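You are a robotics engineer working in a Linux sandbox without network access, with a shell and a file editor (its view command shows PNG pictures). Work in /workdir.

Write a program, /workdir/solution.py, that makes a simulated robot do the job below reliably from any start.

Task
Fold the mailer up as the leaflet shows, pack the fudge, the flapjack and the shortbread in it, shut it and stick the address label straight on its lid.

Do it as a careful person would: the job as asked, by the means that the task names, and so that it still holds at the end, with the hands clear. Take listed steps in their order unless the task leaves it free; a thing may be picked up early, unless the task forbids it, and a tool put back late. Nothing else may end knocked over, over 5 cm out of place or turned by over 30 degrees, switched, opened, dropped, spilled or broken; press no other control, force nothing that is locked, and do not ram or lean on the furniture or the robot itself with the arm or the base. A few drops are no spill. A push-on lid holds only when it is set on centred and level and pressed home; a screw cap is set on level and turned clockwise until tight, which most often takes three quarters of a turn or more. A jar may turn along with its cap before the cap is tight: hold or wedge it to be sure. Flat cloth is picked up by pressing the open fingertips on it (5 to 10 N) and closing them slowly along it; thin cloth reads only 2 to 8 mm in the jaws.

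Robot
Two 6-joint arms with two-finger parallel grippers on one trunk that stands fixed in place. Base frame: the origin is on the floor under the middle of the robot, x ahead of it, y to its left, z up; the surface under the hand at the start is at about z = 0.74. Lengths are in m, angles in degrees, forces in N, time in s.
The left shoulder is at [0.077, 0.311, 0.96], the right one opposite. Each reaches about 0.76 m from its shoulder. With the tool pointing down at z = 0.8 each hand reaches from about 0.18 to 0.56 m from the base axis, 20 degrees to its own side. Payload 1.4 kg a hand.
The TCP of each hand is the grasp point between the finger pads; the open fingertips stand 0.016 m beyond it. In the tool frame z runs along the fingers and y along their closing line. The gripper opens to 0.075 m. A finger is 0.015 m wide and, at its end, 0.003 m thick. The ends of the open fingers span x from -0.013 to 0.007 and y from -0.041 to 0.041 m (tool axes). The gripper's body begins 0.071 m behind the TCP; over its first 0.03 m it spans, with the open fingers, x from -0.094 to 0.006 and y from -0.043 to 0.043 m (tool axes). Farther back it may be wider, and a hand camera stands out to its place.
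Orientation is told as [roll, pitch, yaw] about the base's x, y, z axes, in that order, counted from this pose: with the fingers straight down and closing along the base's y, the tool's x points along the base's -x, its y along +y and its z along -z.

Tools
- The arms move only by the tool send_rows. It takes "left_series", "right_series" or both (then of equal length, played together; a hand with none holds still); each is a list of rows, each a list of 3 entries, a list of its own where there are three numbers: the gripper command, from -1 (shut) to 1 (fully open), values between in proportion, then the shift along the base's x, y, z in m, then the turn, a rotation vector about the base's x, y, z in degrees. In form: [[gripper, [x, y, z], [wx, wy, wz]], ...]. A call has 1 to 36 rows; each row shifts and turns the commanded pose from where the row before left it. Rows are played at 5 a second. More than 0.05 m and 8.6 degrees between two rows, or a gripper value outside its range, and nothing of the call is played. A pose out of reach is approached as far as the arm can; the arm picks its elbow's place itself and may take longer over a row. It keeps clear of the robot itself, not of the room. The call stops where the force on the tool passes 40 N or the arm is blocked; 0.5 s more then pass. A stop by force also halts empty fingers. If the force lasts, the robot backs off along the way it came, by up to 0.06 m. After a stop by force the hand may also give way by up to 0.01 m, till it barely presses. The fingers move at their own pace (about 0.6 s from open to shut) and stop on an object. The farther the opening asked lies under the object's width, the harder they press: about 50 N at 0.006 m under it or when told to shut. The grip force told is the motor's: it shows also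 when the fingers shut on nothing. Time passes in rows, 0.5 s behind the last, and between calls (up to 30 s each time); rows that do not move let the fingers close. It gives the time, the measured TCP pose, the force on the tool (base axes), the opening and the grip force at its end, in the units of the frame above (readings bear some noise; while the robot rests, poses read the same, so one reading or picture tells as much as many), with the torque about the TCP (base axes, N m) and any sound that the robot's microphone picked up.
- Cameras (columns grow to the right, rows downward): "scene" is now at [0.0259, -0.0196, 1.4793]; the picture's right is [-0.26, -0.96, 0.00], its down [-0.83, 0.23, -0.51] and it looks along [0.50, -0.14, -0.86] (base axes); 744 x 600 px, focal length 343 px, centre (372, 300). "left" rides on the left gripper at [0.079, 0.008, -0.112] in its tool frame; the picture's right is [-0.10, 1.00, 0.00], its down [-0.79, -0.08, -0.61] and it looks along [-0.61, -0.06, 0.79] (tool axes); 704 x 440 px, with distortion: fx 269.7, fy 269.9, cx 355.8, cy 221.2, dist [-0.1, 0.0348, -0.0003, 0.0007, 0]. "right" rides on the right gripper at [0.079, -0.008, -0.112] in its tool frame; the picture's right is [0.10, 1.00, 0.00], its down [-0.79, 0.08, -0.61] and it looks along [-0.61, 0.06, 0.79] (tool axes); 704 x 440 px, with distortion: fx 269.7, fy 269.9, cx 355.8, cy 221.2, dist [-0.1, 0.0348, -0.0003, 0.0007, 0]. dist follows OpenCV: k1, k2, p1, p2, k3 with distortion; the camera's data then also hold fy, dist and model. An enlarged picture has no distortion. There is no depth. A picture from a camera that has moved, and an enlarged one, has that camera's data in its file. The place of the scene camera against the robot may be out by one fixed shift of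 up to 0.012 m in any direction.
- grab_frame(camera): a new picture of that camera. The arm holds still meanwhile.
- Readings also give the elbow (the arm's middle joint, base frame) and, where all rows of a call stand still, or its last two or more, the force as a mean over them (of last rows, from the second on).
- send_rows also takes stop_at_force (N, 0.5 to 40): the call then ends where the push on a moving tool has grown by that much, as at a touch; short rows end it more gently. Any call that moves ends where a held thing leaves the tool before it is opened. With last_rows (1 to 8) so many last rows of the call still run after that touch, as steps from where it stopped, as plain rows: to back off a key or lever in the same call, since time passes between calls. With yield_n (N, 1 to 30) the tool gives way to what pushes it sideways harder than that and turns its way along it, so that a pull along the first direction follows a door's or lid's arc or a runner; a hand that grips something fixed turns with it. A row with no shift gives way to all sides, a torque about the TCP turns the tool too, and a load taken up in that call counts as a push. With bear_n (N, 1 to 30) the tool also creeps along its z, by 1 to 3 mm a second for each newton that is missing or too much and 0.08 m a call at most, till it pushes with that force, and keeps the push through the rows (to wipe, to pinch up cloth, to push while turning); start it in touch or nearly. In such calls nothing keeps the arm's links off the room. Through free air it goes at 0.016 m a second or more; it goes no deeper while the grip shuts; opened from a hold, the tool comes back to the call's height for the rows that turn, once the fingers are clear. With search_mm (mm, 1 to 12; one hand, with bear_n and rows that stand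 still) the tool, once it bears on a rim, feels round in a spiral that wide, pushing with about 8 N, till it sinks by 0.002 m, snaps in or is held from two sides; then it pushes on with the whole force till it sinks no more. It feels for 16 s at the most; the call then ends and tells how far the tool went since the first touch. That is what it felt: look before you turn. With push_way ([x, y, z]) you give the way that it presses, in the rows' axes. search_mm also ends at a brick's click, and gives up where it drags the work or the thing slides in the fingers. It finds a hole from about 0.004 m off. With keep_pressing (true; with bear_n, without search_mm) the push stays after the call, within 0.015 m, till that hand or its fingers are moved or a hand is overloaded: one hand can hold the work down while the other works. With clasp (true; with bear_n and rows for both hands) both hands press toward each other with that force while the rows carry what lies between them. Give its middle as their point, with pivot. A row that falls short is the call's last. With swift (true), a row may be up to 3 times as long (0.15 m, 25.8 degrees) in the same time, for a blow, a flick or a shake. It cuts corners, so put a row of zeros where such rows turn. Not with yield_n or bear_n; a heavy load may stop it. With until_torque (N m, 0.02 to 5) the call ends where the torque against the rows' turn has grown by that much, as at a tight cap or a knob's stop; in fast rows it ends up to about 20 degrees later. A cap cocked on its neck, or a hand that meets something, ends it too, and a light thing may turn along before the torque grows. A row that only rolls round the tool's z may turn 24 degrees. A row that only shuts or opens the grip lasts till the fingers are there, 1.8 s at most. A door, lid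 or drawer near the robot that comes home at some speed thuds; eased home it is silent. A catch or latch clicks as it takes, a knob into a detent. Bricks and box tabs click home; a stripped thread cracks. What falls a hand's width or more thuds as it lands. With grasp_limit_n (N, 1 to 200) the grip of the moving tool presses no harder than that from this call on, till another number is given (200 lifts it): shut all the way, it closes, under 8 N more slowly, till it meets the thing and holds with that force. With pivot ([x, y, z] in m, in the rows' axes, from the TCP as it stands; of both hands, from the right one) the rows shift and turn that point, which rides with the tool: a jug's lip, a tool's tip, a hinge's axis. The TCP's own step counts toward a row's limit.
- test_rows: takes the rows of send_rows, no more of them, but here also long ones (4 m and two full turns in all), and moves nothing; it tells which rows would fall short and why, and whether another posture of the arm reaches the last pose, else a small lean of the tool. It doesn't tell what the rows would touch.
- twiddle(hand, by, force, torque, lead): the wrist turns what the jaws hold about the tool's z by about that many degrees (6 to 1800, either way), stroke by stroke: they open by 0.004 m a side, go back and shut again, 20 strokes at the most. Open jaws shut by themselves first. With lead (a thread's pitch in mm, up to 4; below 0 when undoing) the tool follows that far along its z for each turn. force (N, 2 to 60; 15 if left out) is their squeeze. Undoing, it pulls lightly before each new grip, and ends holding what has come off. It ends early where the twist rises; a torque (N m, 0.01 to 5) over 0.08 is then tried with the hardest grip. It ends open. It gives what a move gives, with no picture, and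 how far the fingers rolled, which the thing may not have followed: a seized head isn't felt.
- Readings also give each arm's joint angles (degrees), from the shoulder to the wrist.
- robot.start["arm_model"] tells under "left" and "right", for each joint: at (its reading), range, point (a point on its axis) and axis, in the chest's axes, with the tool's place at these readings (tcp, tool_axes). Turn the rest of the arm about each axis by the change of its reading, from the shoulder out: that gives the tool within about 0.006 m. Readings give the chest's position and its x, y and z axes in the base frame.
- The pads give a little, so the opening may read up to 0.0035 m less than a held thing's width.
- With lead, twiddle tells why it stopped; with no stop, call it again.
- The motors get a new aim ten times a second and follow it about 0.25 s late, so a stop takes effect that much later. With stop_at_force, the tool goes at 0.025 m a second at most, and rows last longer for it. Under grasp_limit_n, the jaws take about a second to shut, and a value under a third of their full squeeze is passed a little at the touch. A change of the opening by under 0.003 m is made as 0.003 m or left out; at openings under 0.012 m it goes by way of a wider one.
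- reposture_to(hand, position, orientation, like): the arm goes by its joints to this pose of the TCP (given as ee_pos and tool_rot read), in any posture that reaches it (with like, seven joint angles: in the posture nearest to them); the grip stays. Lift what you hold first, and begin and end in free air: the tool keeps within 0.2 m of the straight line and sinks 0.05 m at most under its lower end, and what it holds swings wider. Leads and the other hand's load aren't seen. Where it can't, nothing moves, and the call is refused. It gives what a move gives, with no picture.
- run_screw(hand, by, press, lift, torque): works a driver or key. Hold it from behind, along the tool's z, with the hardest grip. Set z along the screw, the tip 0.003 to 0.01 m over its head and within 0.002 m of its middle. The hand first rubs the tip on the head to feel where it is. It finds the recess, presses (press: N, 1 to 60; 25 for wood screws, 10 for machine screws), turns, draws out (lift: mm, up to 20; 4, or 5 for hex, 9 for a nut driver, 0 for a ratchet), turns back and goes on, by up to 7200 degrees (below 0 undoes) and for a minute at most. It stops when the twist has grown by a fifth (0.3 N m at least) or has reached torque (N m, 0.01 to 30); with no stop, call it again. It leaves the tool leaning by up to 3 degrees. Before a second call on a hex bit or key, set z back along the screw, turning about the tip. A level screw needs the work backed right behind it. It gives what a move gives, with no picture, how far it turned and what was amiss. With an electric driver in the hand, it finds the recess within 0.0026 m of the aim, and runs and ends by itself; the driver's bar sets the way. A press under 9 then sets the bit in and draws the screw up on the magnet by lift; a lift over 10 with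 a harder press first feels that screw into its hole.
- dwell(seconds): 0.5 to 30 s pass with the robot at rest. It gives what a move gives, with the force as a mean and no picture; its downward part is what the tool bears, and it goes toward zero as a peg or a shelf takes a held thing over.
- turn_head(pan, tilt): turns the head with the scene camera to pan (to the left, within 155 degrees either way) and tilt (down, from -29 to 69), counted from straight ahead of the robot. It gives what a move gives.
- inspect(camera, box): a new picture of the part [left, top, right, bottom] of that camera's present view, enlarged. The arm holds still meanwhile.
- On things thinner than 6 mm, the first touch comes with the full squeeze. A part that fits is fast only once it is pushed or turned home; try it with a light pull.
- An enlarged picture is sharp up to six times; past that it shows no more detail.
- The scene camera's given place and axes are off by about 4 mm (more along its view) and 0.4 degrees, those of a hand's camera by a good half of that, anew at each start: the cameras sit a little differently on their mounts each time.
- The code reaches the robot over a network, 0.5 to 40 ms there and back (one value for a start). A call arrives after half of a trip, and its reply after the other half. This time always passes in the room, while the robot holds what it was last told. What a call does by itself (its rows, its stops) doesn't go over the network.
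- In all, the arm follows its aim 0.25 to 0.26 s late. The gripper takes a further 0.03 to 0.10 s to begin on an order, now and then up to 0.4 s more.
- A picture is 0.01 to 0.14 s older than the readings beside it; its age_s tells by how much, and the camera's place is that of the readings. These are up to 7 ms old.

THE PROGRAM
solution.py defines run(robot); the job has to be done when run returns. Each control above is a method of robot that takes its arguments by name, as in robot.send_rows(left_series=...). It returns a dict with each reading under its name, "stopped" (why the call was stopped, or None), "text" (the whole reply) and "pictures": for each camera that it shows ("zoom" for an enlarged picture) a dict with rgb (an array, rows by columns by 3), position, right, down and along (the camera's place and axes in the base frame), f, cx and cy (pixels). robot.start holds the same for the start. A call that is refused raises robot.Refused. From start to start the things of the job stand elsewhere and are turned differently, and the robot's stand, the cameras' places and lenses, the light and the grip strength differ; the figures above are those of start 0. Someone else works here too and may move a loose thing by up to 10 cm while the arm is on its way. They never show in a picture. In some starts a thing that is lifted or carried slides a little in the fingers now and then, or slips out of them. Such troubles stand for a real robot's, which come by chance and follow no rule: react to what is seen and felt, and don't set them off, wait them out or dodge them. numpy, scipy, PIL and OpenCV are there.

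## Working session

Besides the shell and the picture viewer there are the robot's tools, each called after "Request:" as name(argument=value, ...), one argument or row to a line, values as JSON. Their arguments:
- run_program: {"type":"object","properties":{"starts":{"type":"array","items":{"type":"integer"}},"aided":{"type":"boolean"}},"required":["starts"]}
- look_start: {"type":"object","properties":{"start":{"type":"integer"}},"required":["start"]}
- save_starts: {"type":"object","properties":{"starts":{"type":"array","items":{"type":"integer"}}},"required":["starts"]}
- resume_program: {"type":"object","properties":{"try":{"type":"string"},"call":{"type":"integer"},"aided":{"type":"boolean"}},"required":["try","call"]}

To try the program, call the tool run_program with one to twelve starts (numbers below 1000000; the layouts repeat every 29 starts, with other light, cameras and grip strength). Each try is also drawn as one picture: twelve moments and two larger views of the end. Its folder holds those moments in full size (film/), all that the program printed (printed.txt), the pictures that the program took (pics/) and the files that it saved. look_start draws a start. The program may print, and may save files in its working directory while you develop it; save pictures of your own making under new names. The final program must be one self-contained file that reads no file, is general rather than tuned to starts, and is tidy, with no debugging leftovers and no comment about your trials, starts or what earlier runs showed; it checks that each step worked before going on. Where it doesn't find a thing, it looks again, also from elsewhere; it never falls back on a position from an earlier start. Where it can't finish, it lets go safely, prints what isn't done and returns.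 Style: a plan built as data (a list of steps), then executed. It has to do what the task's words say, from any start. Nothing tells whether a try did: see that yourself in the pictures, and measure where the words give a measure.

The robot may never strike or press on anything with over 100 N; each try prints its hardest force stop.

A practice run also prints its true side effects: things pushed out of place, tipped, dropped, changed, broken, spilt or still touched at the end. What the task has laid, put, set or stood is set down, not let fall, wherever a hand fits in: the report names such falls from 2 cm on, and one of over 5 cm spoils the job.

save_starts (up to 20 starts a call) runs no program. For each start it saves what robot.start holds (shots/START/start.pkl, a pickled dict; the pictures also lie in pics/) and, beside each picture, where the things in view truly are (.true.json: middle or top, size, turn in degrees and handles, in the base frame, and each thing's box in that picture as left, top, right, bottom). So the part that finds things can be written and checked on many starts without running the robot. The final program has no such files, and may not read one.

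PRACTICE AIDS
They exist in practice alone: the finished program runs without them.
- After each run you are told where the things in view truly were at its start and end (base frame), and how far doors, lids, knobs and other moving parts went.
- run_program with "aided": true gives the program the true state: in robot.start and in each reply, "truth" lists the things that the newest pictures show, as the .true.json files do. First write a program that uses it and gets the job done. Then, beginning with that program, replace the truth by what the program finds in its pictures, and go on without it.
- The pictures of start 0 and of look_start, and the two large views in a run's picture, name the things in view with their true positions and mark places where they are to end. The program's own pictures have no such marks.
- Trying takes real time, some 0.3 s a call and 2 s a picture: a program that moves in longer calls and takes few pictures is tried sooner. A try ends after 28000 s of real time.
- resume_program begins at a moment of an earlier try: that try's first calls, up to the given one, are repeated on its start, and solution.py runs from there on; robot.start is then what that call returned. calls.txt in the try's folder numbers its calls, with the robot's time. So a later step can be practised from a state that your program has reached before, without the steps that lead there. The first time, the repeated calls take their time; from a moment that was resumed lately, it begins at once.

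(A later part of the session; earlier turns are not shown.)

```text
truly, parts that move: mailer right front ear turns from 90 (shut) to 0 (open) degrees: -0 at the start, -0 to 141.4 on the way, 89.6 at the end; mailer right outer wall turns from 90 (shut) to 0 (open) degrees: 0 at the start, -2 to 90.4 on the way, 89.7 at the end; mailer right wall top turns from 90 (shut) to 0 (open) degrees: 0 at the start, -0.2 to 98.8 on the way, 83 at the end; mailer right inner wall turns from 90 (shut) to 0 (open) degrees: 0 at the start, -0.1 to 109.3 on the way, 97.4 at the end; mailer left front ear turns from 90 (shut) to 0 (open) degrees: -0 at the start, -0 to 134 on the way, 89.5 at the end; mailer front wall turns from 90 (shut) to 0 (open) degrees: 0 at the start, -36.3 to 91.8 on the way, 89.2 at the end; mailer left outer wall turns from 90 (shut) to 0 (open) degrees: 0 at the start, -1.8 to 90.4 on the way, 89.6 at the end; mailer left wall top turns from 90 (shut) to 0 (open) degrees: 0 at the start, -0.1 to 99.3 on the way, 83.7 at the end
The label lies 0.4 degrees off straight.

start 254: the program ran to its end; ended at 667 s after 399 calls; force stops 0; side effects: none; picture: runs/116_start254/film.png
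truly, at the start (base frame, m): mailer middle [0.45, -0.088, 0.741], turned -109.0 degrees; fudge middle [0.563, 0.306, 0.756], turned 78.0 degrees; mailer inside top [0.454, -0.09, 0.743], turned -109.0 degrees; flapjack middle [0.477, 0.319, 0.756], turned 81.0 degrees; shortbread middle [0.392, 0.333, 0.756], turned 84.0 degrees; address label middle [0.444, -0.428, 0.815], turned -79.0 degrees; mailer front wall middle [0.36, -0.056, 0.741], turned to 0.0 degrees (shut 90.0, open 0.0); mailer right front ear middle [0.32, -0.172, 0.741], turned to -0.0 degrees (shut 90.0, open 0.0); mailer left front ear middle [0.401, 0.059, 0.741], turned to -0.0 degrees (shut 90.0, open 0.0); mailer right outer wall middle [0.406, -0.214, 0.741], turned to 0.0 degrees (shut 90.0, open 0.0); mailer right wall top middle [0.393, -0.249, 0.741], turned to 0.0 degrees (shut 90.0, open 0.0); mailer right inner wall middle [0.381, -0.284, 0.741], turned to 0.0 degrees (shut 90.0, open 0.0); mailer left wall top middle [0.507, 0.073, 0.741], turned to 0.0 degrees (shut 90.0, open 0.0); mailer left outer wall middle [0.494, 0.037, 0.741], turned to 0.0 degrees (shut 90.0, open 0.0); mailer left inner wall middle [0.519, 0.108, 0.741], turned to 0.0 degrees (shut 90.0, open 0.0); mailer back wall middle [0.541, -0.12, 0.741], turned to -0.0 degrees (shut 90.0, open 0.0)
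truly, at the end (base frame, m): mailer middle [0.451, -0.037, 0.741], turned -91.0 degrees; mailer inside top [0.455, -0.037, 0.743], turned -91.0 degrees; shortbread middle [0.457, -0.033, 0.751], turned 177.0 degrees; address label middle [0.447, -0.06, 0.81], turned -92.0 degrees; label feeder middle [0.482, -0.421, 0.777], turned -79.0 degrees; home bakes board middle [0.477, 0.319, 0.744], turned 81.0 degrees; orange t-shirt middle [0.42, 0.511, 0.751], its own corners (two of the hem, then the upper outer ends) [[0.54, 0.535, 0.753], [0.538, 0.47, 0.749], [0.452, 0.441, 0.749], [0.453, 0.584, 0.751]], the middle of its top edge [0.545, 0.514, 0.748], 27% lying open; mailer right wall top middle [0.449, -0.132, 0.811], turned to 82.7 degrees (shut 90.0, open 0.0); mailer right front ear middle [0.414, -0.131, 0.775], turned to 89.6 degrees (shut 90.0, open 0.0); mailer right outer wall middle [0.449, -0.135, 0.776], turned to 89.7 degrees (shut 90.0, open 0.0); mailer right inner wall middle [0.449, -0.129, 0.777], turned to 97.6 degrees (shut 90.0, open 0.0); mailer right lid wing middle [0.45, -0.125, 0.782], turned to 88.1 degrees (shut 90.0, open 0.0); mailer left wall top middle [0.452, 0.058, 0.811], turned to 86.1 degrees (shut 90.0, open 0.0); mailer left front ear middle [0.418, 0.059, 0.775], turned to 89.5 degrees (shut 90.0, open 0.0); mailer left outer wall middle [0.453, 0.062, 0.776], turned to 89.6 degrees (shut 90.0, open 0.0); mailer left inner wall middle [0.452, 0.055, 0.777], turned to 93.5 degrees (shut 90.0, open 0.0)
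truly, parts that move: mailer front wall turns from 90 (shut) to 0 (open) degrees: 0 at the start, -41.3 to 91.7 on the way, 89.2 at the end; mailer right front ear turns from 90 (shut) to 0 (open) degrees: -0 at the start, -0 to 146.1 on the way, 89.6 at the end; mailer left front ear turns from 90 (shut) to 0 (open) degrees: -0 at the start, -0 to 137 on the way, 89.5 at the end; mailer right outer wall turns from 90 (shut) to 0 (open) degrees: 0 at the start, -2.5 to 90.4 on the way, 89.7 at the end; mailer right wall top turns from 90 (shut) to 0 (open) degrees: 0 at the start, -0.1 to 99.4 on the way, 82.7 at the end; mailer right inner wall turns from 90 (shut) to 0 (open) degrees: 0 at the start, -0.1 to 109.9 on the way, 97.6 at the end; mailer left wall top turns from 90 (shut) to 0 (open) degrees: 0 at the start, -0.1 to 99.3 on the way, 86.1 at the end; mailer left outer wall turns from 90 (shut) to 0 (open) degrees: 0 at the start, -2.1 to 90.4 on the way, 89.6 at the end
The label lies 1.9 degrees off straight.

start 255: the program ran to its end; ended at 733 s after 449 calls; force stops 1, the hardest at 40 N; side effects: none; picture: runs/116_start255/film.png
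truly, at the start (base frame, m): mailer middle [0.361, -0.069, 0.741], turned -114.0 degrees; fudge middle [0.325, 0.246, 0.756], turned -92.0 degrees; mailer inside top [0.365, -0.071, 0.743], turned -114.0 degrees; flapjack middle [0.412, 0.247, 0.756], turned -89.0 degrees; shortbread middle [0.499, 0.248, 0.756], turned -86.0 degrees; address label middle [0.401, -0.394, 0.815], turned -119.0 degrees; orange t-shirt middle [0.321, 0.461, 0.751], its own corners (two of the hem, then the upper outer ends) [[0.44, 0.485, 0.753], [0.438, 0.42, 0.749], [0.352, 0.391, 0.749], [0.353, 0.534, 0.751]], the middle of its top edge [0.446, 0.464, 0.748], 27% lying open; label feeder middle [0.435, -0.413, 0.777], turned -119.0 degrees; mailer right inner wall middle [0.276, -0.259, 0.741], turned to 0.0 degrees (shut 90.0, open 0.0); mailer right wall top middle [0.292, -0.225, 0.741], turned to 0.0 degrees (shut 90.0, open 0.0); mailer right outer wall middle [0.307, -0.191, 0.741], turned to 0.0 degrees (shut 90.0, open 0.0); home bakes board middle [0.412, 0.247, 0.744], turned -89.0 degrees; mailer right back ear middle [0.398, -0.22, 0.741], turned to 0.0 degrees (shut 90.0, open 0.0); mailer right lid wing middle [0.489, -0.25, 0.741], turned to 0.0 degrees (shut 90.0, open 0.0); mailer right front ear middle [0.225, -0.142, 0.741], turned to -0.0 degrees (shut 90.0, open 0.0)
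truly, at the end (base frame, m): mailer middle [0.456, -0.027, 0.741], turned -91.0 degrees; mailer inside top [0.46, -0.027, 0.743], turned -91.0 degrees; shortbread middle [0.459, -0.028, 0.751], turned -1.0 degrees; address label middle [0.451, -0.047, 0.81], turned -91.0 degrees; orange t-shirt middle [0.321, 0.461, 0.751], its own corners (two of the hem, then the upper outer ends) [[0.44, 0.485, 0.753], [0.438, 0.42, 0.749], [0.352, 0.391, 0.749], [0.353, 0.534, 0.751]], the middle of its top edge [0.446, 0.464, 0.748], 27% lying open; label feeder middle [0.435, -0.413, 0.777], turned -119.0 degrees; home bakes board middle [0.412, 0.247, 0.744], turned -89.0 degrees; mailer right wall top middle [0.454, -0.122, 0.811], turned to 84.0 degrees (shut 90.0, open 0.0); mailer right front ear middle [0.42, -0.122, 0.775], turned to 89.6 degrees (shut 90.0, open 0.0); mailer right outer wall middle [0.454, -0.125, 0.776], turned to 89.7 degrees (shut 90.0, open 0.0); mailer right inner wall middle [0.454, -0.119, 0.777], turned to 96.3 degrees (shut 90.0, open 0.0); mailer right lid wing middle [0.455, -0.115, 0.782], turned to 88.2 degrees (shut 90.0, open 0.0); mailer left wall top middle [0.457, 0.068, 0.811], turned to 83.5 degrees (shut 90.0, open 0.0); mailer left front ear middle [0.423, 0.069, 0.775], turned to 89.5 degrees (shut 90.0, open 0.0); mailer left outer wall middle [0.457, 0.072, 0.776], turned to 89.6 degrees (shut 90.0, open 0.0); mailer left inner wall middle [0.457, 0.064, 0.777], turned to 95.9 degrees (shut 90.0, open 0.0)
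truly, parts that move: mailer right inner wall turns from 90 (shut) to 0 (open) degrees: 0 at the start, -0.1 to 107.6 on the way, 96.3 at the end; mailer right wall top turns from 90 (shut) to 0 (open) degrees: 0 at the start, -0.1 to 99.4 on the way, 84 at the end; mailer right outer wall turns from 90 (shut) to 0 (open) degrees: 0 at the start, -1.9 to 90.4 on the way, 89.7 at the end; mailer right back ear turns from 90 (shut) to 0 (open) degrees: 0 at the start, -21.9 to 163.7 on the way, 89.6 at the end; mailer right lid wing turns from 90 (shut) to 0 (open) degrees: 0 at the start, -0.6 to 93.3 on the way, 88.2 at the end; mailer right front ear turns from 90 (shut) to 0 (open) degrees: -0 at the start, -0 to 141.8 on the way, 89.6 at the end; mailer left front ear turns from 90 (shut) to 0 (open) degrees: -0 at the start, -0 to 140.8 on the way, 89.5 at the end; mailer left outer wall turns from 90 (shut) to 0 (open) degrees: 0 at the start, -1.7 to 90.3 on the way, 89.6 at the end
Trying to pack the flapjack: the flapjack is not in the mailer.
Trying to pack the flapjack: the arm was stopped: stopped in row 7 (left hand): the force on the tool passed its limit at 40 N (the readings are from after the stop); the commanded pose is now the measured one.
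The label lies 0.5 degrees off straight.

start 256: the program ran to its end; ended at 751 s after 449 calls; force stops 0; side effects: none; picture: runs/116_start256/film.png
truly, at the start (base frame, m): mailer middle [0.371, 0.006, 0.741], turned -69.0 degrees; fudge middle [0.236, 0.362, 0.756], turned -93.0 degrees; mailer inside top [0.375, 0.007, 0.743], turned -69.0 degrees; flapjack middle [0.323, 0.362, 0.756], turned -90.0 degrees; shortbread middle [0.41, 0.362, 0.756], turned -87.0 degrees; address label middle [0.348, -0.354, 0.815], turned -85.0 degrees; mailer front wall middle [0.282, -0.028, 0.741], turned to 0.0 degrees (shut 90.0, open 0.0); mailer right front ear middle [0.326, -0.142, 0.741], turned to -0.0 degrees (shut 90.0, open 0.0); mailer left inner wall middle [0.298, 0.2, 0.741], turned to 0.0 degrees (shut 90.0, open 0.0); home bakes board middle [0.323, 0.362, 0.744], turned -90.0 degrees; mailer left wall top middle [0.312, 0.166, 0.741], turned to 0.0 degrees (shut 90.0, open 0.0); mailer left back ear middle [0.417, 0.154, 0.741], turned to 0.0 degrees (shut 90.0, open 0.0); mailer left outer wall middle [0.325, 0.13, 0.741], turned to 0.0 degrees (shut 90.0, open 0.0); mailer right outer wall middle [0.418, -0.119, 0.741], turned to 0.0 degrees (shut 90.0, open 0.0); mailer left front ear middle [0.24, 0.087, 0.741], turned to -0.0 degrees (shut 90.0, open 0.0); mailer left lid wing middle [0.511, 0.178, 0.741], turned to 0.0 degrees (shut 90.0, open 0.0)
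truly, at the end (base frame, m): mailer middle [0.462, -0.023, 0.741], turned -88.0 degrees; shortbread middle [0.462, -0.025, 0.751], turned 1.0 degrees; address label middle [0.459, -0.047, 0.81], turned -87.0 degrees; label feeder middle [0.386, -0.35, 0.777], turned -85.0 degrees; home bakes board middle [0.323, 0.362, 0.744], turned -90.0 degrees; orange t-shirt middle [0.321, 0.561, 0.751], its own corners (two of the hem, then the upper outer ends) [[0.44, 0.585, 0.753], [0.438, 0.52, 0.749], [0.352, 0.491, 0.749], [0.353, 0.634, 0.751]], the middle of its top edge [0.446, 0.564, 0.748], 27% lying open; mailer right wall top middle [0.465, -0.118, 0.811], turned to 84.9 degrees (shut 90.0, open 0.0); mailer right front ear middle [0.431, -0.119, 0.775], turned to 89.6 degrees (shut 90.0, open 0.0); mailer right outer wall middle [0.465, -0.122, 0.776], turned to 89.7 degrees (shut 90.0, open 0.0); mailer right inner wall middle [0.465, -0.115, 0.777], turned to 95.4 degrees (shut 90.0, open 0.0); mailer right lid wing middle [0.466, -0.111, 0.782], turned to 88.1 degrees (shut 90.0, open 0.0); mailer left wall top middle [0.459, 0.072, 0.811], turned to 81.1 degrees (shut 90.0, open 0.0); mailer left front ear middle [0.425, 0.071, 0.775], turned to 89.6 degrees (shut 90.0, open 0.0); mailer left outer wall middle [0.459, 0.075, 0.776], turned to 89.7 degrees (shut 90.0, open 0.0); mailer front wall middle [0.4, -0.025, 0.776], turned to 89.3 degrees (shut 90.0, open 0.0); mailer tuck flap middle [0.403, -0.025, 0.775], turned to 88.5 degrees (shut 90.0, open 0.0)
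truly, parts that move: mailer front wall turns from 90 (shut) to 0 (open) degrees: 0 at the start, -38.4 to 92.3 on the way, 89.3 at the end; mailer right front ear turns from 90 (shut) to 0 (open) degrees: -0 at the start, -0 to 144.1 on the way, 89.6 at the end; mailer left inner wall turns from 90 (shut) to 0 (open) degrees: 0 at the start, 0 to 110.5 on the way, 98.3 at the end; mailer left wall top turns from 90 (shut) to 0 (open) degrees: 0 at the start, -0.1 to 99.2 on the way, 81.1 at the end; mailer left back ear turns from 90 (shut) to 0 (open) degrees: 0 at the start, -50.8 to 160.1 on the way, 89.6 at the end; mailer left outer wall turns from 90 (shut) to 0 (open) degrees: 0 at the start, -1.6 to 90.4 on the way, 89.7 at the end; mailer right outer wall turns from 90 (shut) to 0 (open) degrees: 0 at the start, -1.9 to 90.4 on the way, 89.7 at the end; mailer left front ear turns from 90 (shut) to 0 (open) degrees: -0 at the start, -0 to 141.7 on the way, 89.6 at the end
Trying to pack the shortbread: the shortbread is not firmly in the jaws.
The label lies 1.5 degrees off straight.

start 257: the program ran to its end; ended at 659 s after 386 calls; force stops 0; side effects: none; picture: runs/116_start257/film.png
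truly, at the start (base frame, m): mailer middle [0.459, -0.076, 0.741], turned -114.0 degrees; fudge middle [0.384, 0.26, 0.756], turned -86.0 degrees; mailer inside top [0.463, -0.078, 0.743], turned -114.0 degrees; flapjack middle [0.47, 0.271, 0.756], turned -83.0 degrees; shortbread middle [0.556, 0.282, 0.756], turned -80.0 degrees; address label middle [0.496, -0.398, 0.815], turned -123.0 degrees; mailer front wall middle [0.372, -0.038, 0.741], turned to 0.0 degrees (shut 90.0, open 0.0); mailer right front ear middle [0.324, -0.151, 0.741], turned to -0.0 degrees (shut 90.0, open 0.0); orange t-shirt middle [0.421, 0.461, 0.751], its own corners (two of the hem, then the upper outer ends) [[0.54, 0.485, 0.753], [0.538, 0.42, 0.749], [0.452, 0.391, 0.749], [0.453, 0.534, 0.751]], the middle of its top edge [0.546, 0.464, 0.748], 27% lying open; mailer right outer wall middle [0.406, -0.198, 0.741], turned to 0.0 degrees (shut 90.0, open 0.0); mailer right wall top middle [0.391, -0.233, 0.741], turned to 0.0 degrees (shut 90.0, open 0.0); mailer left front ear middle [0.422, 0.074, 0.741], turned to -0.0 degrees (shut 90.0, open 0.0); mailer right inner wall middle [0.376, -0.267, 0.741], turned to 0.0 degrees (shut 90.0, open 0.0); mailer back wall middle [0.547, -0.115, 0.741], turned to -0.0 degrees (shut 90.0, open 0.0); mailer left outer wall middle [0.513, 0.046, 0.741], turned to 0.0 degrees (shut 90.0, open 0.0); mailer right back ear middle [0.497, -0.227, 0.741], turned to 0.0 degrees (shut 90.0, open 0.0)
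truly, at the end (base frame, m): mailer middle [0.446, -0.022, 0.741], turned -92.0 degrees; shortbread middle [0.445, -0.023, 0.751], turned -2.0 degrees; address label middle [0.445, -0.047, 0.81], turned -91.0 degrees; orange t-shirt middle [0.421, 0.461, 0.751], its own corners (two of the hem, then the upper outer ends) [[0.54, 0.485, 0.753], [0.538, 0.42, 0.749], [0.452, 0.391, 0.749], [0.453, 0.534, 0.751]], the middle of its top edge [0.546, 0.464, 0.748], 27% lying open; home bakes board middle [0.47, 0.271, 0.744], turned -83.0 degrees; label feeder middle [0.527, -0.419, 0.777], turned -123.0 degrees; mailer right wall top middle [0.442, -0.118, 0.811], turned to 89.8 degrees (shut 90.0, open 0.0); mailer right front ear middle [0.408, -0.116, 0.775], turned to 89.5 degrees (shut 90.0, open 0.0); mailer right outer wall middle [0.442, -0.121, 0.776], turned to 89.6 degrees (shut 90.0, open 0.0); mailer right inner wall middle [0.443, -0.114, 0.777], turned to 90.5 degrees (shut 90.0, open 0.0); mailer right lid wing middle [0.443, -0.11, 0.782], turned to 88.2 degrees (shut 90.0, open 0.0); mailer left wall top middle [0.449, 0.073, 0.811], turned to 84.9 degrees (shut 90.0, open 0.0); mailer left front ear middle [0.414, 0.074, 0.775], turned to 89.5 degrees (shut 90.0, open 0.0); mailer left outer wall middle [0.449, 0.076, 0.776], turned to 89.6 degrees (shut 90.0, open 0.0); mailer left inner wall middle [0.449, 0.069, 0.777], turned to 95.1 degrees (shut 90.0, open 0.0); mailer left lid wing middle [0.449, 0.065, 0.782], turned to 88.5 degrees (shut 90.0, open 0.0)
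truly, parts that move: mailer front wall turns from 90 (shut) to 0 (open) degrees: 0 at the start, -36.2 to 91.7 on the way, 89.2 at the end; mailer right front ear turns from 90 (shut) to 0 (open) degrees: -0 at the start, -0 to 143.2 on the way, 89.5 at the end; mailer right outer wall turns from 90 (shut) to 0 (open) degrees: 0 at the start, -1.8 to 90.3 on the way, 89.6 at the end; mailer right wall top turns from 90 (shut) to 0 (open) degrees: 0 at the start, -0.1 to 99.3 on the way, 89.8 at the end; mailer left front ear turns from 90 (shut) to 0 (open) degrees: -0 at the start, -0 to 141.1 on the way, 89.5 at the end; mailer right inner wall turns from 90 (shut) to 0 (open) degrees: 0 at the start, -0.1 to 105.4 on the way, 90.5 at the end; mailer back wall turns from 90 (shut) to 0 (open) degrees: -0 at the start, -0.1 to 151.3 on the way, 91.1 at the end; mailer left outer wall turns from 90 (shut) to 0 (open) degrees: 0 at the start, -1.5 to 90.4 on the way, 89.6 at the end
The label lies 1.1 degrees off straight.

start 258: the program ran to its end; ended at 721 s after 419 calls; force stops 0; side effects: none; picture: runs/116_start258/film.png
truly, at the start (base frame, m): mailer middle [0.365, 0.017, 0.741], turned -72.0 degrees; fudge middle [0.492, 0.433, 0.756], turned 89.0 degrees; mailer inside top [0.369, 0.018, 0.743], turned -72.0 degrees; flapjack middle [0.405, 0.43, 0.756], turned 92.0 degrees; shortbread middle [0.318, 0.427, 0.756], turned 95.0 degrees; address label middle [0.361, -0.319, 0.815], turned -83.0 degrees; mailer front wall middle [0.274, -0.013, 0.741], turned to 0.0 degrees (shut 90.0, open 0.0); mailer right front ear middle [0.313, -0.129, 0.741], turned to -0.0 degrees (shut 90.0, open 0.0); mailer left front ear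 middle [0.237, 0.104, 0.741], turned to -0.0 degrees (shut 90.0, open 0.0); mailer right outer wall middle [0.407, -0.11, 0.741], turned to 0.0 degrees (shut 90.0, open 0.0); mailer left outer wall middle [0.324, 0.143, 0.741], turned to 0.0 degrees (shut 90.0, open 0.0); home bakes board middle [0.405, 0.43, 0.744], turned 92.0 degrees; mailer back wall middle [0.457, 0.046, 0.741], turned to -0.0 degrees (shut 90.0, open 0.0); mailer right wall top middle [0.418, -0.146, 0.741], turned to 0.0 degrees (shut 90.0, open 0.0); mailer left wall top middle [0.312, 0.179, 0.741], turned to 0.0 degrees (shut 90.0, open 0.0); mailer left inner wall middle [0.301, 0.214, 0.741], turned to 0.0 degrees (shut 90.0, open 0.0)
truly, at the end (base frame, m): mailer middle [0.46, -0.035, 0.741], turned -93.0 degrees; shortbread middle [0.459, -0.035, 0.751], turned -2.0 degrees; address label middle [0.457, -0.056, 0.81], turned -92.0 degrees; label feeder middle [0.398, -0.314, 0.777], turned -83.0 degrees; home bakes board middle [0.405, 0.43, 0.744], turned 92.0 degrees; mailer right wall top middle [0.455, -0.13, 0.811], turned to 84.3 degrees (shut 90.0, open 0.0); mailer right front ear middle [0.421, -0.128, 0.775], turned to 89.6 degrees (shut 90.0, open 0.0); mailer right outer wall middle [0.455, -0.133, 0.776], turned to 89.7 degrees (shut 90.0, open 0.0); mailer right inner wall middle [0.455, -0.126, 0.777], turned to 96.1 degrees (shut 90.0, open 0.0); mailer right lid wing middle [0.456, -0.122, 0.782], turned to 88.1 degrees (shut 90.0, open 0.0); orange t-shirt middle [0.321, 0.611, 0.751], its own corners (two of the hem, then the upper outer ends) [[0.44, 0.635, 0.753], [0.438, 0.57, 0.749], [0.352, 0.541, 0.749], [0.353, 0.684, 0.751]], the middle of its top edge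 [0.446, 0.614, 0.748], 27% lying open; mailer left wall top middle [0.464, 0.06, 0.811], turned to 83.0 degrees (shut 90.0, open 0.0); mailer left front ear middle [0.43, 0.062, 0.775], turned to 89.5 degrees (shut 90.0, open 0.0); mailer front wall middle [0.398, -0.032, 0.776], turned to 89.3 degrees (shut 90.0, open 0.0); mailer tuck flap middle [0.401, -0.032, 0.775], turned to 88.5 degrees (shut 90.0, open 0.0); mailer left outer wall middle [0.465, 0.064, 0.776], turned to 89.6 degrees (shut 90.0, open 0.0)
truly, parts that move: mailer front wall turns from 90 (shut) to 0 (open) degrees: 0 at the start, -36.2 to 93.1 on the way, 89.3 at the end; mailer right front ear turns from 90 (shut) to 0 (open) degrees: -0 at the start, -0 to 142.4 on the way, 89.6 at the end; mailer left front ear turns from 90 (shut) to 0 (open) degrees: -0 at the start, -0 to 136.8 on the way, 89.5 at the end; mailer right outer wall turns from 90 (shut) to 0 (open) degrees: 0 at the start, -1.4 to 90.3 on the way, 89.7 at the end; mailer left outer wall turns from 90 (shut) to 0 (open) degrees: 0 at the start, -1.5 to 90.3 on the way, 89.6 at the end; mailer back wall turns from 90 (shut) to 0 (open) degrees: -0 at the start, -0.1 to 151.2 on the way, 91.1 at the end; mailer right wall top turns from 90 (shut) to 0 (open) degrees: 0 at the start, 0 to 99.1 on the way, 84.3 at the end; mailer left wall top turns from 90 (shut) to 0 (open) degrees: 0 at the start, 0 to 99.2 on the way, 83 at the end
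Trying to pack the flapjack: the flapjack is not firmly in the jaws.
The label lies 0.1 degrees off straight.

start 259: the program ran to its end; ended at 713 s after 419 calls; force stops 0; side effects: none; picture: runs/116_start259/film.png
truly, at the start (base frame, m): mailer middle [0.353, -0.042, 0.741], turned -79.0 degrees; fudge middle [0.342, 0.291, 0.756], turned -84.0 degrees; mailer inside top [0.357, -0.041, 0.743], turned -79.0 degrees; flapjack middle [0.428, 0.304, 0.756], turned -81.0 degrees; shortbread middle [0.514, 0.316, 0.756], turned -78.0 degrees; address label middle [0.369, -0.378, 0.815], turned -103.0 degrees; orange t-shirt middle [0.32, 0.511, 0.751], its own corners (two of the hem, then the upper outer ends) [[0.44, 0.535, 0.753], [0.438, 0.47, 0.749], [0.352, 0.441, 0.749], [0.353, 0.584, 0.751]], the middle of its top edge [0.445, 0.514, 0.748], 27% lying open; mailer front wall middle [0.259, -0.061, 0.741], turned to 0.0 degrees (shut 90.0, open 0.0); mailer right front ear middle [0.285, -0.18, 0.741], turned to -0.0 degrees (shut 90.0, open 0.0); mailer right outer wall middle [0.38, -0.172, 0.741], turned to 0.0 degrees (shut 90.0, open 0.0); mailer right wall top middle [0.387, -0.209, 0.741], turned to 0.0 degrees (shut 90.0, open 0.0); mailer back wall middle [0.447, -0.022, 0.741], turned to -0.0 degrees (shut 90.0, open 0.0); mailer right back ear middle [0.47, -0.143, 0.741], turned to 0.0 degrees (shut 90.0, open 0.0); mailer right inner wall middle [0.395, -0.246, 0.741], turned to 0.0 degrees (shut 90.0, open 0.0); mailer left front ear middle [0.236, 0.06, 0.741], turned to -0.0 degrees (shut 90.0, open 0.0); mailer left outer wall middle [0.327, 0.089, 0.741], turned to 0.0 degrees (shut 90.0, open 0.0)
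truly, at the end (base frame, m): mailer middle [0.434, -0.069, 0.741], turned -91.0 degrees; shortbread middle [0.435, -0.07, 0.751], turned -2.0 degrees; address label middle [0.437, -0.091, 0.81], turned -91.0 degrees; label feeder middle [0.406, -0.386, 0.777], turned -102.0 degrees; orange t-shirt middle [0.32, 0.511, 0.751], its own corners (two of the hem, then the upper outer ends) [[0.44, 0.535, 0.753], [0.438, 0.47, 0.749], [0.352, 0.441, 0.749], [0.353, 0.584, 0.751]], the middle of its top edge [0.445, 0.514, 0.748], 27% lying open; home bakes board middle [0.428, 0.303, 0.744], turned -81.0 degrees; mailer right wall top middle [0.432, -0.164, 0.811], turned to 87.7 degrees (shut 90.0, open 0.0); mailer right front ear middle [0.397, -0.164, 0.775], turned to 89.5 degrees (shut 90.0, open 0.0); mailer right outer wall middle [0.432, -0.168, 0.776], turned to 89.6 degrees (shut 90.0, open 0.0); mailer right lid wing middle [0.433, -0.157, 0.782], turned to 88.2 degrees (shut 90.0, open 0.0); mailer right inner wall middle [0.432, -0.161, 0.777], turned to 92.6 degrees (shut 90.0, open 0.0); mailer front wall middle [0.372, -0.068, 0.776], turned to 89.3 degrees (shut 90.0, open 0.0); mailer lid middle [0.434, -0.069, 0.808], turned to 91.1 degrees (shut 90.0, open 0.0); mailer tuck flap middle [0.375, -0.068, 0.775], turned to 88.5 degrees (shut 90.0, open 0.0); mailer back wall middle [0.495, -0.071, 0.776], turned to 91.1 degrees (shut 90.0, open 0.0); mailer left wall top middle [0.436, 0.026, 0.811], turned to 84.6 degrees (shut 90.0, open 0.0)
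truly, parts that move: mailer front wall turns from 90 (shut) to 0 (open) degrees: 0 at the start, -36.6 to 91.5 on the way, 89.3 at the end; mailer right front ear turns from 90 (shut) to 0 (open) degrees: -0 at the start, -0 to 144.8 on the way, 89.5 at the end; mailer right outer wall turns from 90 (shut) to 0 (open) degrees: 0 at the start, -1.7 to 90.4 on the way, 89.6 at the end; mailer right wall top turns from 90 (shut) to 0 (open) degrees: 0 at the start, -0.2 to 99.2 on the way, 87.7 at the end; mailer back wall turns from 90 (shut) to 0 (open) degrees: -0 at the start, -0.1 to 150.2 on the way, 91.1 at the end; mailer right back ear turns from 90 (shut) to 0 (open) degrees: 0 at the start, -19.2 to 163.5 on the way, 89.6 at the end; mailer right inner wall turns from 90 (shut) to 0 (open) degrees: 0 at the start, -0.1 to 111 on the way, 92.6 at the end; mailer left front ear turns from 90 (shut) to 0 (open) degrees: -0 at the start, -0 to 142.3 on the way, 89.5 at the end
Trying to rub the label down: the fingers slip off the ridge.
Trying to rub the label down: the fingers slip off the ridge.
The label lies 0.1 degrees off straight.

start 260: the program ran to its end; ended at 661 s after 395 calls; force stops 0; side effects: none; picture: runs/116_start260/film.png
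truly, at the start (base frame, m): mailer middle [0.421, -0.082, 0.741], turned -90.0 degrees; fudge middle [0.38, 0.242, 0.756], turned -96.0 degrees; mailer inside top [0.425, -0.082, 0.743], turned -90.0 degrees; flapjack middle [0.467, 0.238, 0.756], turned -93.0 degrees; shortbread middle [0.553, 0.234, 0.756], turned -90.0 degrees; address label middle [0.44, -0.415, 0.815], turned -60.0 degrees; mailer front wall middle [0.325, -0.082, 0.741], turned to 0.0 degrees (shut 90.0, open 0.0); mailer right front ear middle [0.326, -0.204, 0.741], turned to -0.0 degrees (shut 90.0, open 0.0); mailer left inner wall middle [0.422, 0.126, 0.741], turned to 0.0 degrees (shut 90.0, open 0.0); mailer left wall top middle [0.422, 0.088, 0.741], turned to 0.0 degrees (shut 90.0, open 0.0); home bakes board middle [0.467, 0.238, 0.744], turned -93.0 degrees; mailer right outer wall middle [0.42, -0.215, 0.741], turned to 0.0 degrees (shut 90.0, open 0.0); mailer left front ear middle [0.327, 0.041, 0.741], turned to -0.0 degrees (shut 90.0, open 0.0); mailer left outer wall middle [0.422, 0.051, 0.741], turned to 0.0 degrees (shut 90.0, open 0.0); mailer right wall top middle [0.42, -0.253, 0.741], turned to 0.0 degrees (shut 90.0, open 0.0); mailer right inner wall middle [0.42, -0.291, 0.741], turned to 0.0 degrees (shut 90.0, open 0.0)
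truly, at the end (base frame, m): mailer middle [0.46, -0.031, 0.741], turned -90.0 degrees; mailer inside top [0.464, -0.031, 0.743], turned -90.0 degrees; shortbread middle [0.464, -0.034, 0.751], turned -1.0 degrees; address label middle [0.459, -0.053, 0.81], turned -90.0 degrees; orange t-shirt middle [0.371, 0.461, 0.751], its own corners (two of the hem, then the upper outer ends) [[0.49, 0.485, 0.753], [0.488, 0.42, 0.749], [0.402, 0.391, 0.749], [0.403, 0.534, 0.751]], the middle of its top edge [0.496, 0.464, 0.748], 27% lying open; label feeder middle [0.473, -0.396, 0.777], turned -60.0 degrees; home bakes board middle [0.467, 0.238, 0.744], turned -93.0 degrees; mailer right wall top middle [0.46, -0.127, 0.811], turned to 89.7 degrees (shut 90.0, open 0.0); mailer right front ear middle [0.425, -0.126, 0.775], turned to 89.5 degrees (shut 90.0, open 0.0); mailer right outer wall middle [0.46, -0.13, 0.776], turned to 89.6 degrees (shut 90.0, open 0.0); mailer right inner wall middle [0.46, -0.123, 0.777], turned to 90.6 degrees (shut 90.0, open 0.0); mailer right lid wing middle [0.46, -0.119, 0.782], turned to 88.1 degrees (shut 90.0, open 0.0); mailer left wall top middle [0.461, 0.064, 0.811], turned to 86.3 degrees (shut 90.0, open 0.0); mailer left front ear middle [0.426, 0.064, 0.775], turned to 89.5 degrees (shut 90.0, open 0.0); mailer left outer wall middle [0.461, 0.067, 0.776], turned to 89.6 degrees (shut 90.0, open 0.0); mailer left inner wall middle [0.461, 0.06, 0.777], turned to 93.0 degrees (shut 90.0, open 0.0)
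truly, parts that move: mailer front wall turns from 90 (shut) to 0 (open) degrees: 0 at the start, -38.2 to 92.1 on the way, 89.3 at the end; mailer right front ear turns from 90 (shut) to 0 (open) degrees: -0 at the start, -0 to 146 on the way, 89.5 at the end; mailer left inner wall turns from 90 (shut) to 0 (open) degrees: 0 at the start, 0 to 104.6 on the way, 93 at the end; mailer left wall top turns from 90 (shut) to 0 (open) degrees: 0 at the start, 0 to 99 on the way, 86.3 at the end; mailer right outer wall turns from 90 (shut) to 0 (open) degrees: 0 at the start, -2 to 90.4 on the way, 89.6 at the end; mailer left front ear turns from 90 (shut) to 0 (open) degrees: -0 at the start, -0 to 140.1 on the way, 89.5 at the end; mailer left outer wall turns from 90 (shut) to 0 (open) degrees: 0 at the start, -1.7 to 90.3 on the way, 89.6 at the end; mailer right wall top turns from 90 (shut) to 0 (open) degrees: 0 at the start, -0.1 to 99.5 on the way, 89.7 at the end
The label lies 1.0 degrees off straight.

start 235: the program ran to its end; ended at 756 s after 455 calls; force stops 0; side effects: none; picture: runs/116_start235/film.png
truly, at the start (base frame, m): mailer middle [0.343, -0.024, 0.741], turned -63.0 degrees; fudge middle [0.314, 0.378, 0.756], turned -116.0 degrees; mailer inside top [0.346, -0.023, 0.743], turned -63.0 degrees; flapjack middle [0.394, 0.344, 0.756], turned -113.0 degrees; shortbread middle [0.475, 0.311, 0.756], turned -110.0 degrees; address label middle [0.383, -0.383, 0.815], turned -89.0 degrees; label feeder middle [0.421, -0.382, 0.777], turned -89.0 degrees; mailer left inner wall middle [0.249, 0.162, 0.741], turned to 0.0 degrees (shut 90.0, open 0.0); mailer left back ear middle [0.372, 0.128, 0.741], turned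 to 0.0 degrees (shut 90.0, open 0.0); mailer left wall top middle [0.266, 0.128, 0.741], turned to 0.0 degrees (shut 90.0, open 0.0); mailer left outer wall middle [0.283, 0.094, 0.741], turned to 0.0 degrees (shut 90.0, open 0.0); home bakes board middle [0.394, 0.344, 0.744], turned -113.0 degrees; mailer left lid wing middle [0.463, 0.162, 0.741], turned to 0.0 degrees (shut 90.0, open 0.0); mailer right front ear middle [0.313, -0.176, 0.741], turned to -0.0 degrees (shut 90.0, open 0.0); mailer left front ear middle [0.203, 0.043, 0.741], turned to -0.0 degrees (shut 90.0, open 0.0); mailer right inner wall middle [0.436, -0.21, 0.741], turned to 0.0 degrees (shut 90.0, open 0.0)
truly, at the end (base frame, m): mailer middle [0.449, -0.026, 0.741], turned -91.0 degrees; shortbread middle [0.446, -0.026, 0.751], turned 178.0 degrees; address label middle [0.447, -0.047, 0.81], turned -91.0 degrees; label feeder middle [0.421, -0.382, 0.777], turned -89.0 degrees; home bakes board middle [0.395, 0.345, 0.744], turned -113.0 degrees; orange t-shirt middle [0.32, 0.561, 0.751], its own corners (two of the hem, then the upper outer ends) [[0.44, 0.585, 0.753], [0.438, 0.52, 0.749], [0.352, 0.491, 0.749], [0.353, 0.634, 0.751]], the middle of its top edge [0.445, 0.564, 0.748], 27% lying open; mailer right wall top middle [0.446, -0.121, 0.811], turned to 84.9 degrees (shut 90.0, open 0.0); mailer right front ear middle [0.412, -0.121, 0.775], turned to 89.6 degrees (shut 90.0, open 0.0); mailer right outer wall middle [0.446, -0.125, 0.776], turned to 89.7 degrees (shut 90.0, open 0.0); mailer right inner wall middle [0.446, -0.118, 0.777], turned to 95.5 degrees (shut 90.0, open 0.0); mailer right lid wing middle [0.447, -0.114, 0.782], turned to 88.1 degrees (shut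 90.0, open 0.0); mailer left wall top middle [0.451, 0.069, 0.811], turned to 83.6 degrees (shut 90.0, open 0.0); mailer left front ear middle [0.416, 0.07, 0.775], turned to 89.5 degrees (shut 90.0, open 0.0); mailer left outer wall middle [0.451, 0.072, 0.776], turned to 89.6 degrees (shut 90.0, open 0.0); mailer left inner wall middle [0.451, 0.065, 0.777], turned to 95.8 degrees (shut 90.0, open 0.0); mailer left lid wing middle [0.451, 0.061, 0.782], turned to 89.1 degrees (shut 90.0, open 0.0)
truly, parts that move: mailer left inner wall turns from 90 (shut) to 0 (open) degrees: 0 at the start, 0 to 109.8 on the way, 95.8 at the end; mailer left back ear turns from 90 (shut) to 0 (open) degrees: 0 at the start, -48.7 to 161.1 on the way, 89.6 at the end; mailer left wall top turns from 90 (shut) to 0 (open) degrees: 0 at the start, -0.1 to 99.2 on the way, 83.6 at the end; mailer left outer wall turns from 90 (shut) to 0 (open) degrees: 0 at the start, -1.7 to 90.4 on the way, 89.6 at the end; mailer left lid wing turns from 90 (shut) to 0 (open) degrees: 0 at the start, 0 to 92.3 on the way, 89.1 at the end; mailer right front ear turns from 90 (shut) to 0 (open) degrees: -0 at the start, -0 to 146.6 on the way, 89.6 at the end; mailer left front ear turns from 90 (shut) to 0 (open) degrees: -0 at the start, -0 to 142.3 on the way, 89.5 at the end; mailer right inner wall turns from 90 (shut) to 0 (open) degrees: 0 at the start, -0.2 to 110.2 on the way, 95.5 at the end
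Trying to pack the flapjack: the flapjack is not firmly in the jaws.
Trying to pack the flapjack: the flapjack is not firmly in the jaws.
Trying to pack the flapjack: the flapjack is not firmly in the jaws.
The label lies 0.2 degrees off straight.

start 248: the program ran to its end; ended at 728 s after 413 calls; force stops 0; side effects: none; picture: runs/116_start248/film.png
truly, at the start (base frame, m): mailer middle [0.325, 0.014, 0.741], turned -120.0 degrees; fudge middle [0.275, 0.421, 0.756], turned -94.0 degrees; mailer inside top [0.329, 0.012, 0.743], turned -120.0 degrees; flapjack middle [0.362, 0.419, 0.756], turned -91.0 degrees; shortbread middle [0.449, 0.417, 0.756], turned -88.0 degrees; address label middle [0.327, -0.28, 0.815], turned -55.0 degrees; mailer front wall middle [0.243, 0.061, 0.741], turned to 0.0 degrees (shut 90.0, open 0.0); mailer right outer wall middle [0.259, -0.102, 0.741], turned to 0.0 degrees (shut 90.0, open 0.0); mailer right front ear middle [0.182, -0.045, 0.741], turned to -0.0 degrees (shut 90.0, open 0.0); mailer back wall middle [0.409, -0.035, 0.741], turned to -0.0 degrees (shut 90.0, open 0.0); mailer right wall top middle [0.24, -0.134, 0.741], turned to 0.0 degrees (shut 90.0, open 0.0); mailer right back ear middle [0.346, -0.14, 0.741], turned to 0.0 degrees (shut 90.0, open 0.0); mailer left front ear middle [0.305, 0.167, 0.741], turned to -0.0 degrees (shut 90.0, open 0.0); mailer left outer wall middle [0.392, 0.129, 0.741], turned to 0.0 degrees (shut 90.0, open 0.0); mailer right inner wall middle [0.221, -0.167, 0.741], turned to 0.0 degrees (shut 90.0, open 0.0); mailer left back ear middle [0.469, 0.072, 0.741], turned to 0.0 degrees (shut 90.0, open 0.0)
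truly, at the end (base frame, m): mailer middle [0.452, -0.028, 0.741], turned -91.0 degrees; mailer inside top [0.456, -0.028, 0.743], turned -91.0 degrees; shortbread middle [0.449, -0.027, 0.751], turned -2.0 degrees; address label middle [0.454, -0.049, 0.81], turned -90.0 degrees; label feeder middle [0.358, -0.258, 0.777], turned -55.0 degrees; home bakes board middle [0.362, 0.419, 0.744], turned -91.0 degrees; mailer right wall top middle [0.451, -0.123, 0.811], turned to 84.1 degrees (shut 90.0, open 0.0); mailer right front ear middle [0.417, -0.123, 0.775], turned to 89.6 degrees (shut 90.0, open 0.0); orange t-shirt middle [0.271, 0.611, 0.751], its own corners (two of the hem, then the upper outer ends) [[0.39, 0.635, 0.753], [0.388, 0.57, 0.749], [0.302, 0.541, 0.749], [0.303, 0.684, 0.751]], the middle of its top edge [0.396, 0.614, 0.748], 27% lying open; mailer right outer wall middle [0.451, -0.127, 0.776], turned to 89.7 degrees (shut 90.0, open 0.0); mailer right inner wall middle [0.451, -0.12, 0.777], turned to 96.2 degrees (shut 90.0, open 0.0); mailer right lid wing middle [0.452, -0.116, 0.782], turned to 88.1 degrees (shut 90.0, open 0.0); mailer left wall top middle [0.453, 0.067, 0.811], turned to 84.5 degrees (shut 90.0, open 0.0); mailer left front ear middle [0.419, 0.067, 0.775], turned to 89.5 degrees (shut 90.0, open 0.0); mailer left outer wall middle [0.453, 0.07, 0.776], turned to 89.6 degrees (shut 90.0, open 0.0); mailer left inner wall middle [0.453, 0.063, 0.777], turned to 95.2 degrees (shut 90.0, open 0.0)
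truly, parts that move: mailer front wall turns from 90 (shut) to 0 (open) degrees: 0 at the start, -36.7 to 97 on the way, 89.3 at the end; mailer right outer wall turns from 90 (shut) to 0 (open) degrees: 0 at the start, -1.7 to 90.3 on the way, 89.7 at the end; mailer right front ear turns from 90 (shut) to 0 (open) degrees: -0 at the start, -0 to 140.9 on the way, 89.6 at the end; mailer back wall turns from 90 (shut) to 0 (open) degrees: -0 at the start, -0.1 to 151.9 on the way, 91.1 at the end; mailer right wall top turns from 90 (shut) to 0 (open) degrees: 0 at the start, -0.1 to 99.3 on the way, 84.1 at the end; mailer right back ear turns from 90 (shut) to 0 (open) degrees: 0 at the start, -23.1 to 160.5 on the way, 89.6 at the end; mailer left front ear turns from 90 (shut) to 0 (open) degrees: -0 at the start, -0 to 140.5 on the way, 89.5 at the end; mailer left outer wall turns from 90 (shut) to 0 (open) degrees: 0 at the start, -2 to 90.3 on the way, 89.6 at the end
The label lies 0.1 degrees off straight.
```

```bash
cd /workdir; ls; wc -l src/*.py; cat lz; ls runs | tail -15
```

```text
chk.py
d.py
dry.py
e.py
e2.py
final_v1.py
fitarm.py
fitbody.py
geo.py
hv.py
kin.py
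lay.py
lay2.py
lc
le
lf
lg
lg2
lib0.py
lib1.py
lk
lp
lq
lr
lr2
lt
lw
lz
mall
mk
mock.py
mont.py
ops.py
pics
pk.py
rect.py
runs
shots
sm
solution.py
spheres.npy
src
src_v1
src_v2
src_v3
src_v4
src_v5
src_v6
src_v7
src_v8
st.py
start0
t1.py
t10.py
t11.py
t12.py
t13.py
t14.py
t15.py
t16.py
t17.py
t18.py
t19.py
t2.py
t20.py
t21.py
t22.py
t23.py
t24.py
t3.py
t4.py
t5.py
t6.py
t7.py
t8.py
t9.py
tail.py
vb.py
vb2.py
vb3.py
vb4.py
vb5.py
vb6.py
vis.py
vt.py
   210 src/a_arm.py
   327 src/b_vis.py
   336 src/c_rig.py
   883 src/d_job.py
   110 src/dev.py
  1866 total
#!/bin/bash
# lz RUN [awk range]: compact log
awk "${2:-1}" /workdir/runs/$1*/log.txt | grep -av "park\|withdraw\|settle\|stand_aside\|  zoom" | sed -E 's/(fear|bear|outer|top|inner|wing)[LR]=[0-9]+ ?//g; s/\[0\.8[0-9]*, 0\.8[0-9]*\]//; s/LAB\([^)]*\) ?//; s/\]\[[^]]*\] F/] F/g; s/ t0//g; s/(front|back)[=~](8[6-9]|9[0-2]) ?//g; s/array//; s/ +/ /g' | cut -c1-${3:-150}
114_start22
114_start24
114_start26
116_start22
116_start235
116_start248
116_start252
116_start253
116_start254
116_start255
116_start256
116_start257
116_start258
116_start259
116_start260
```

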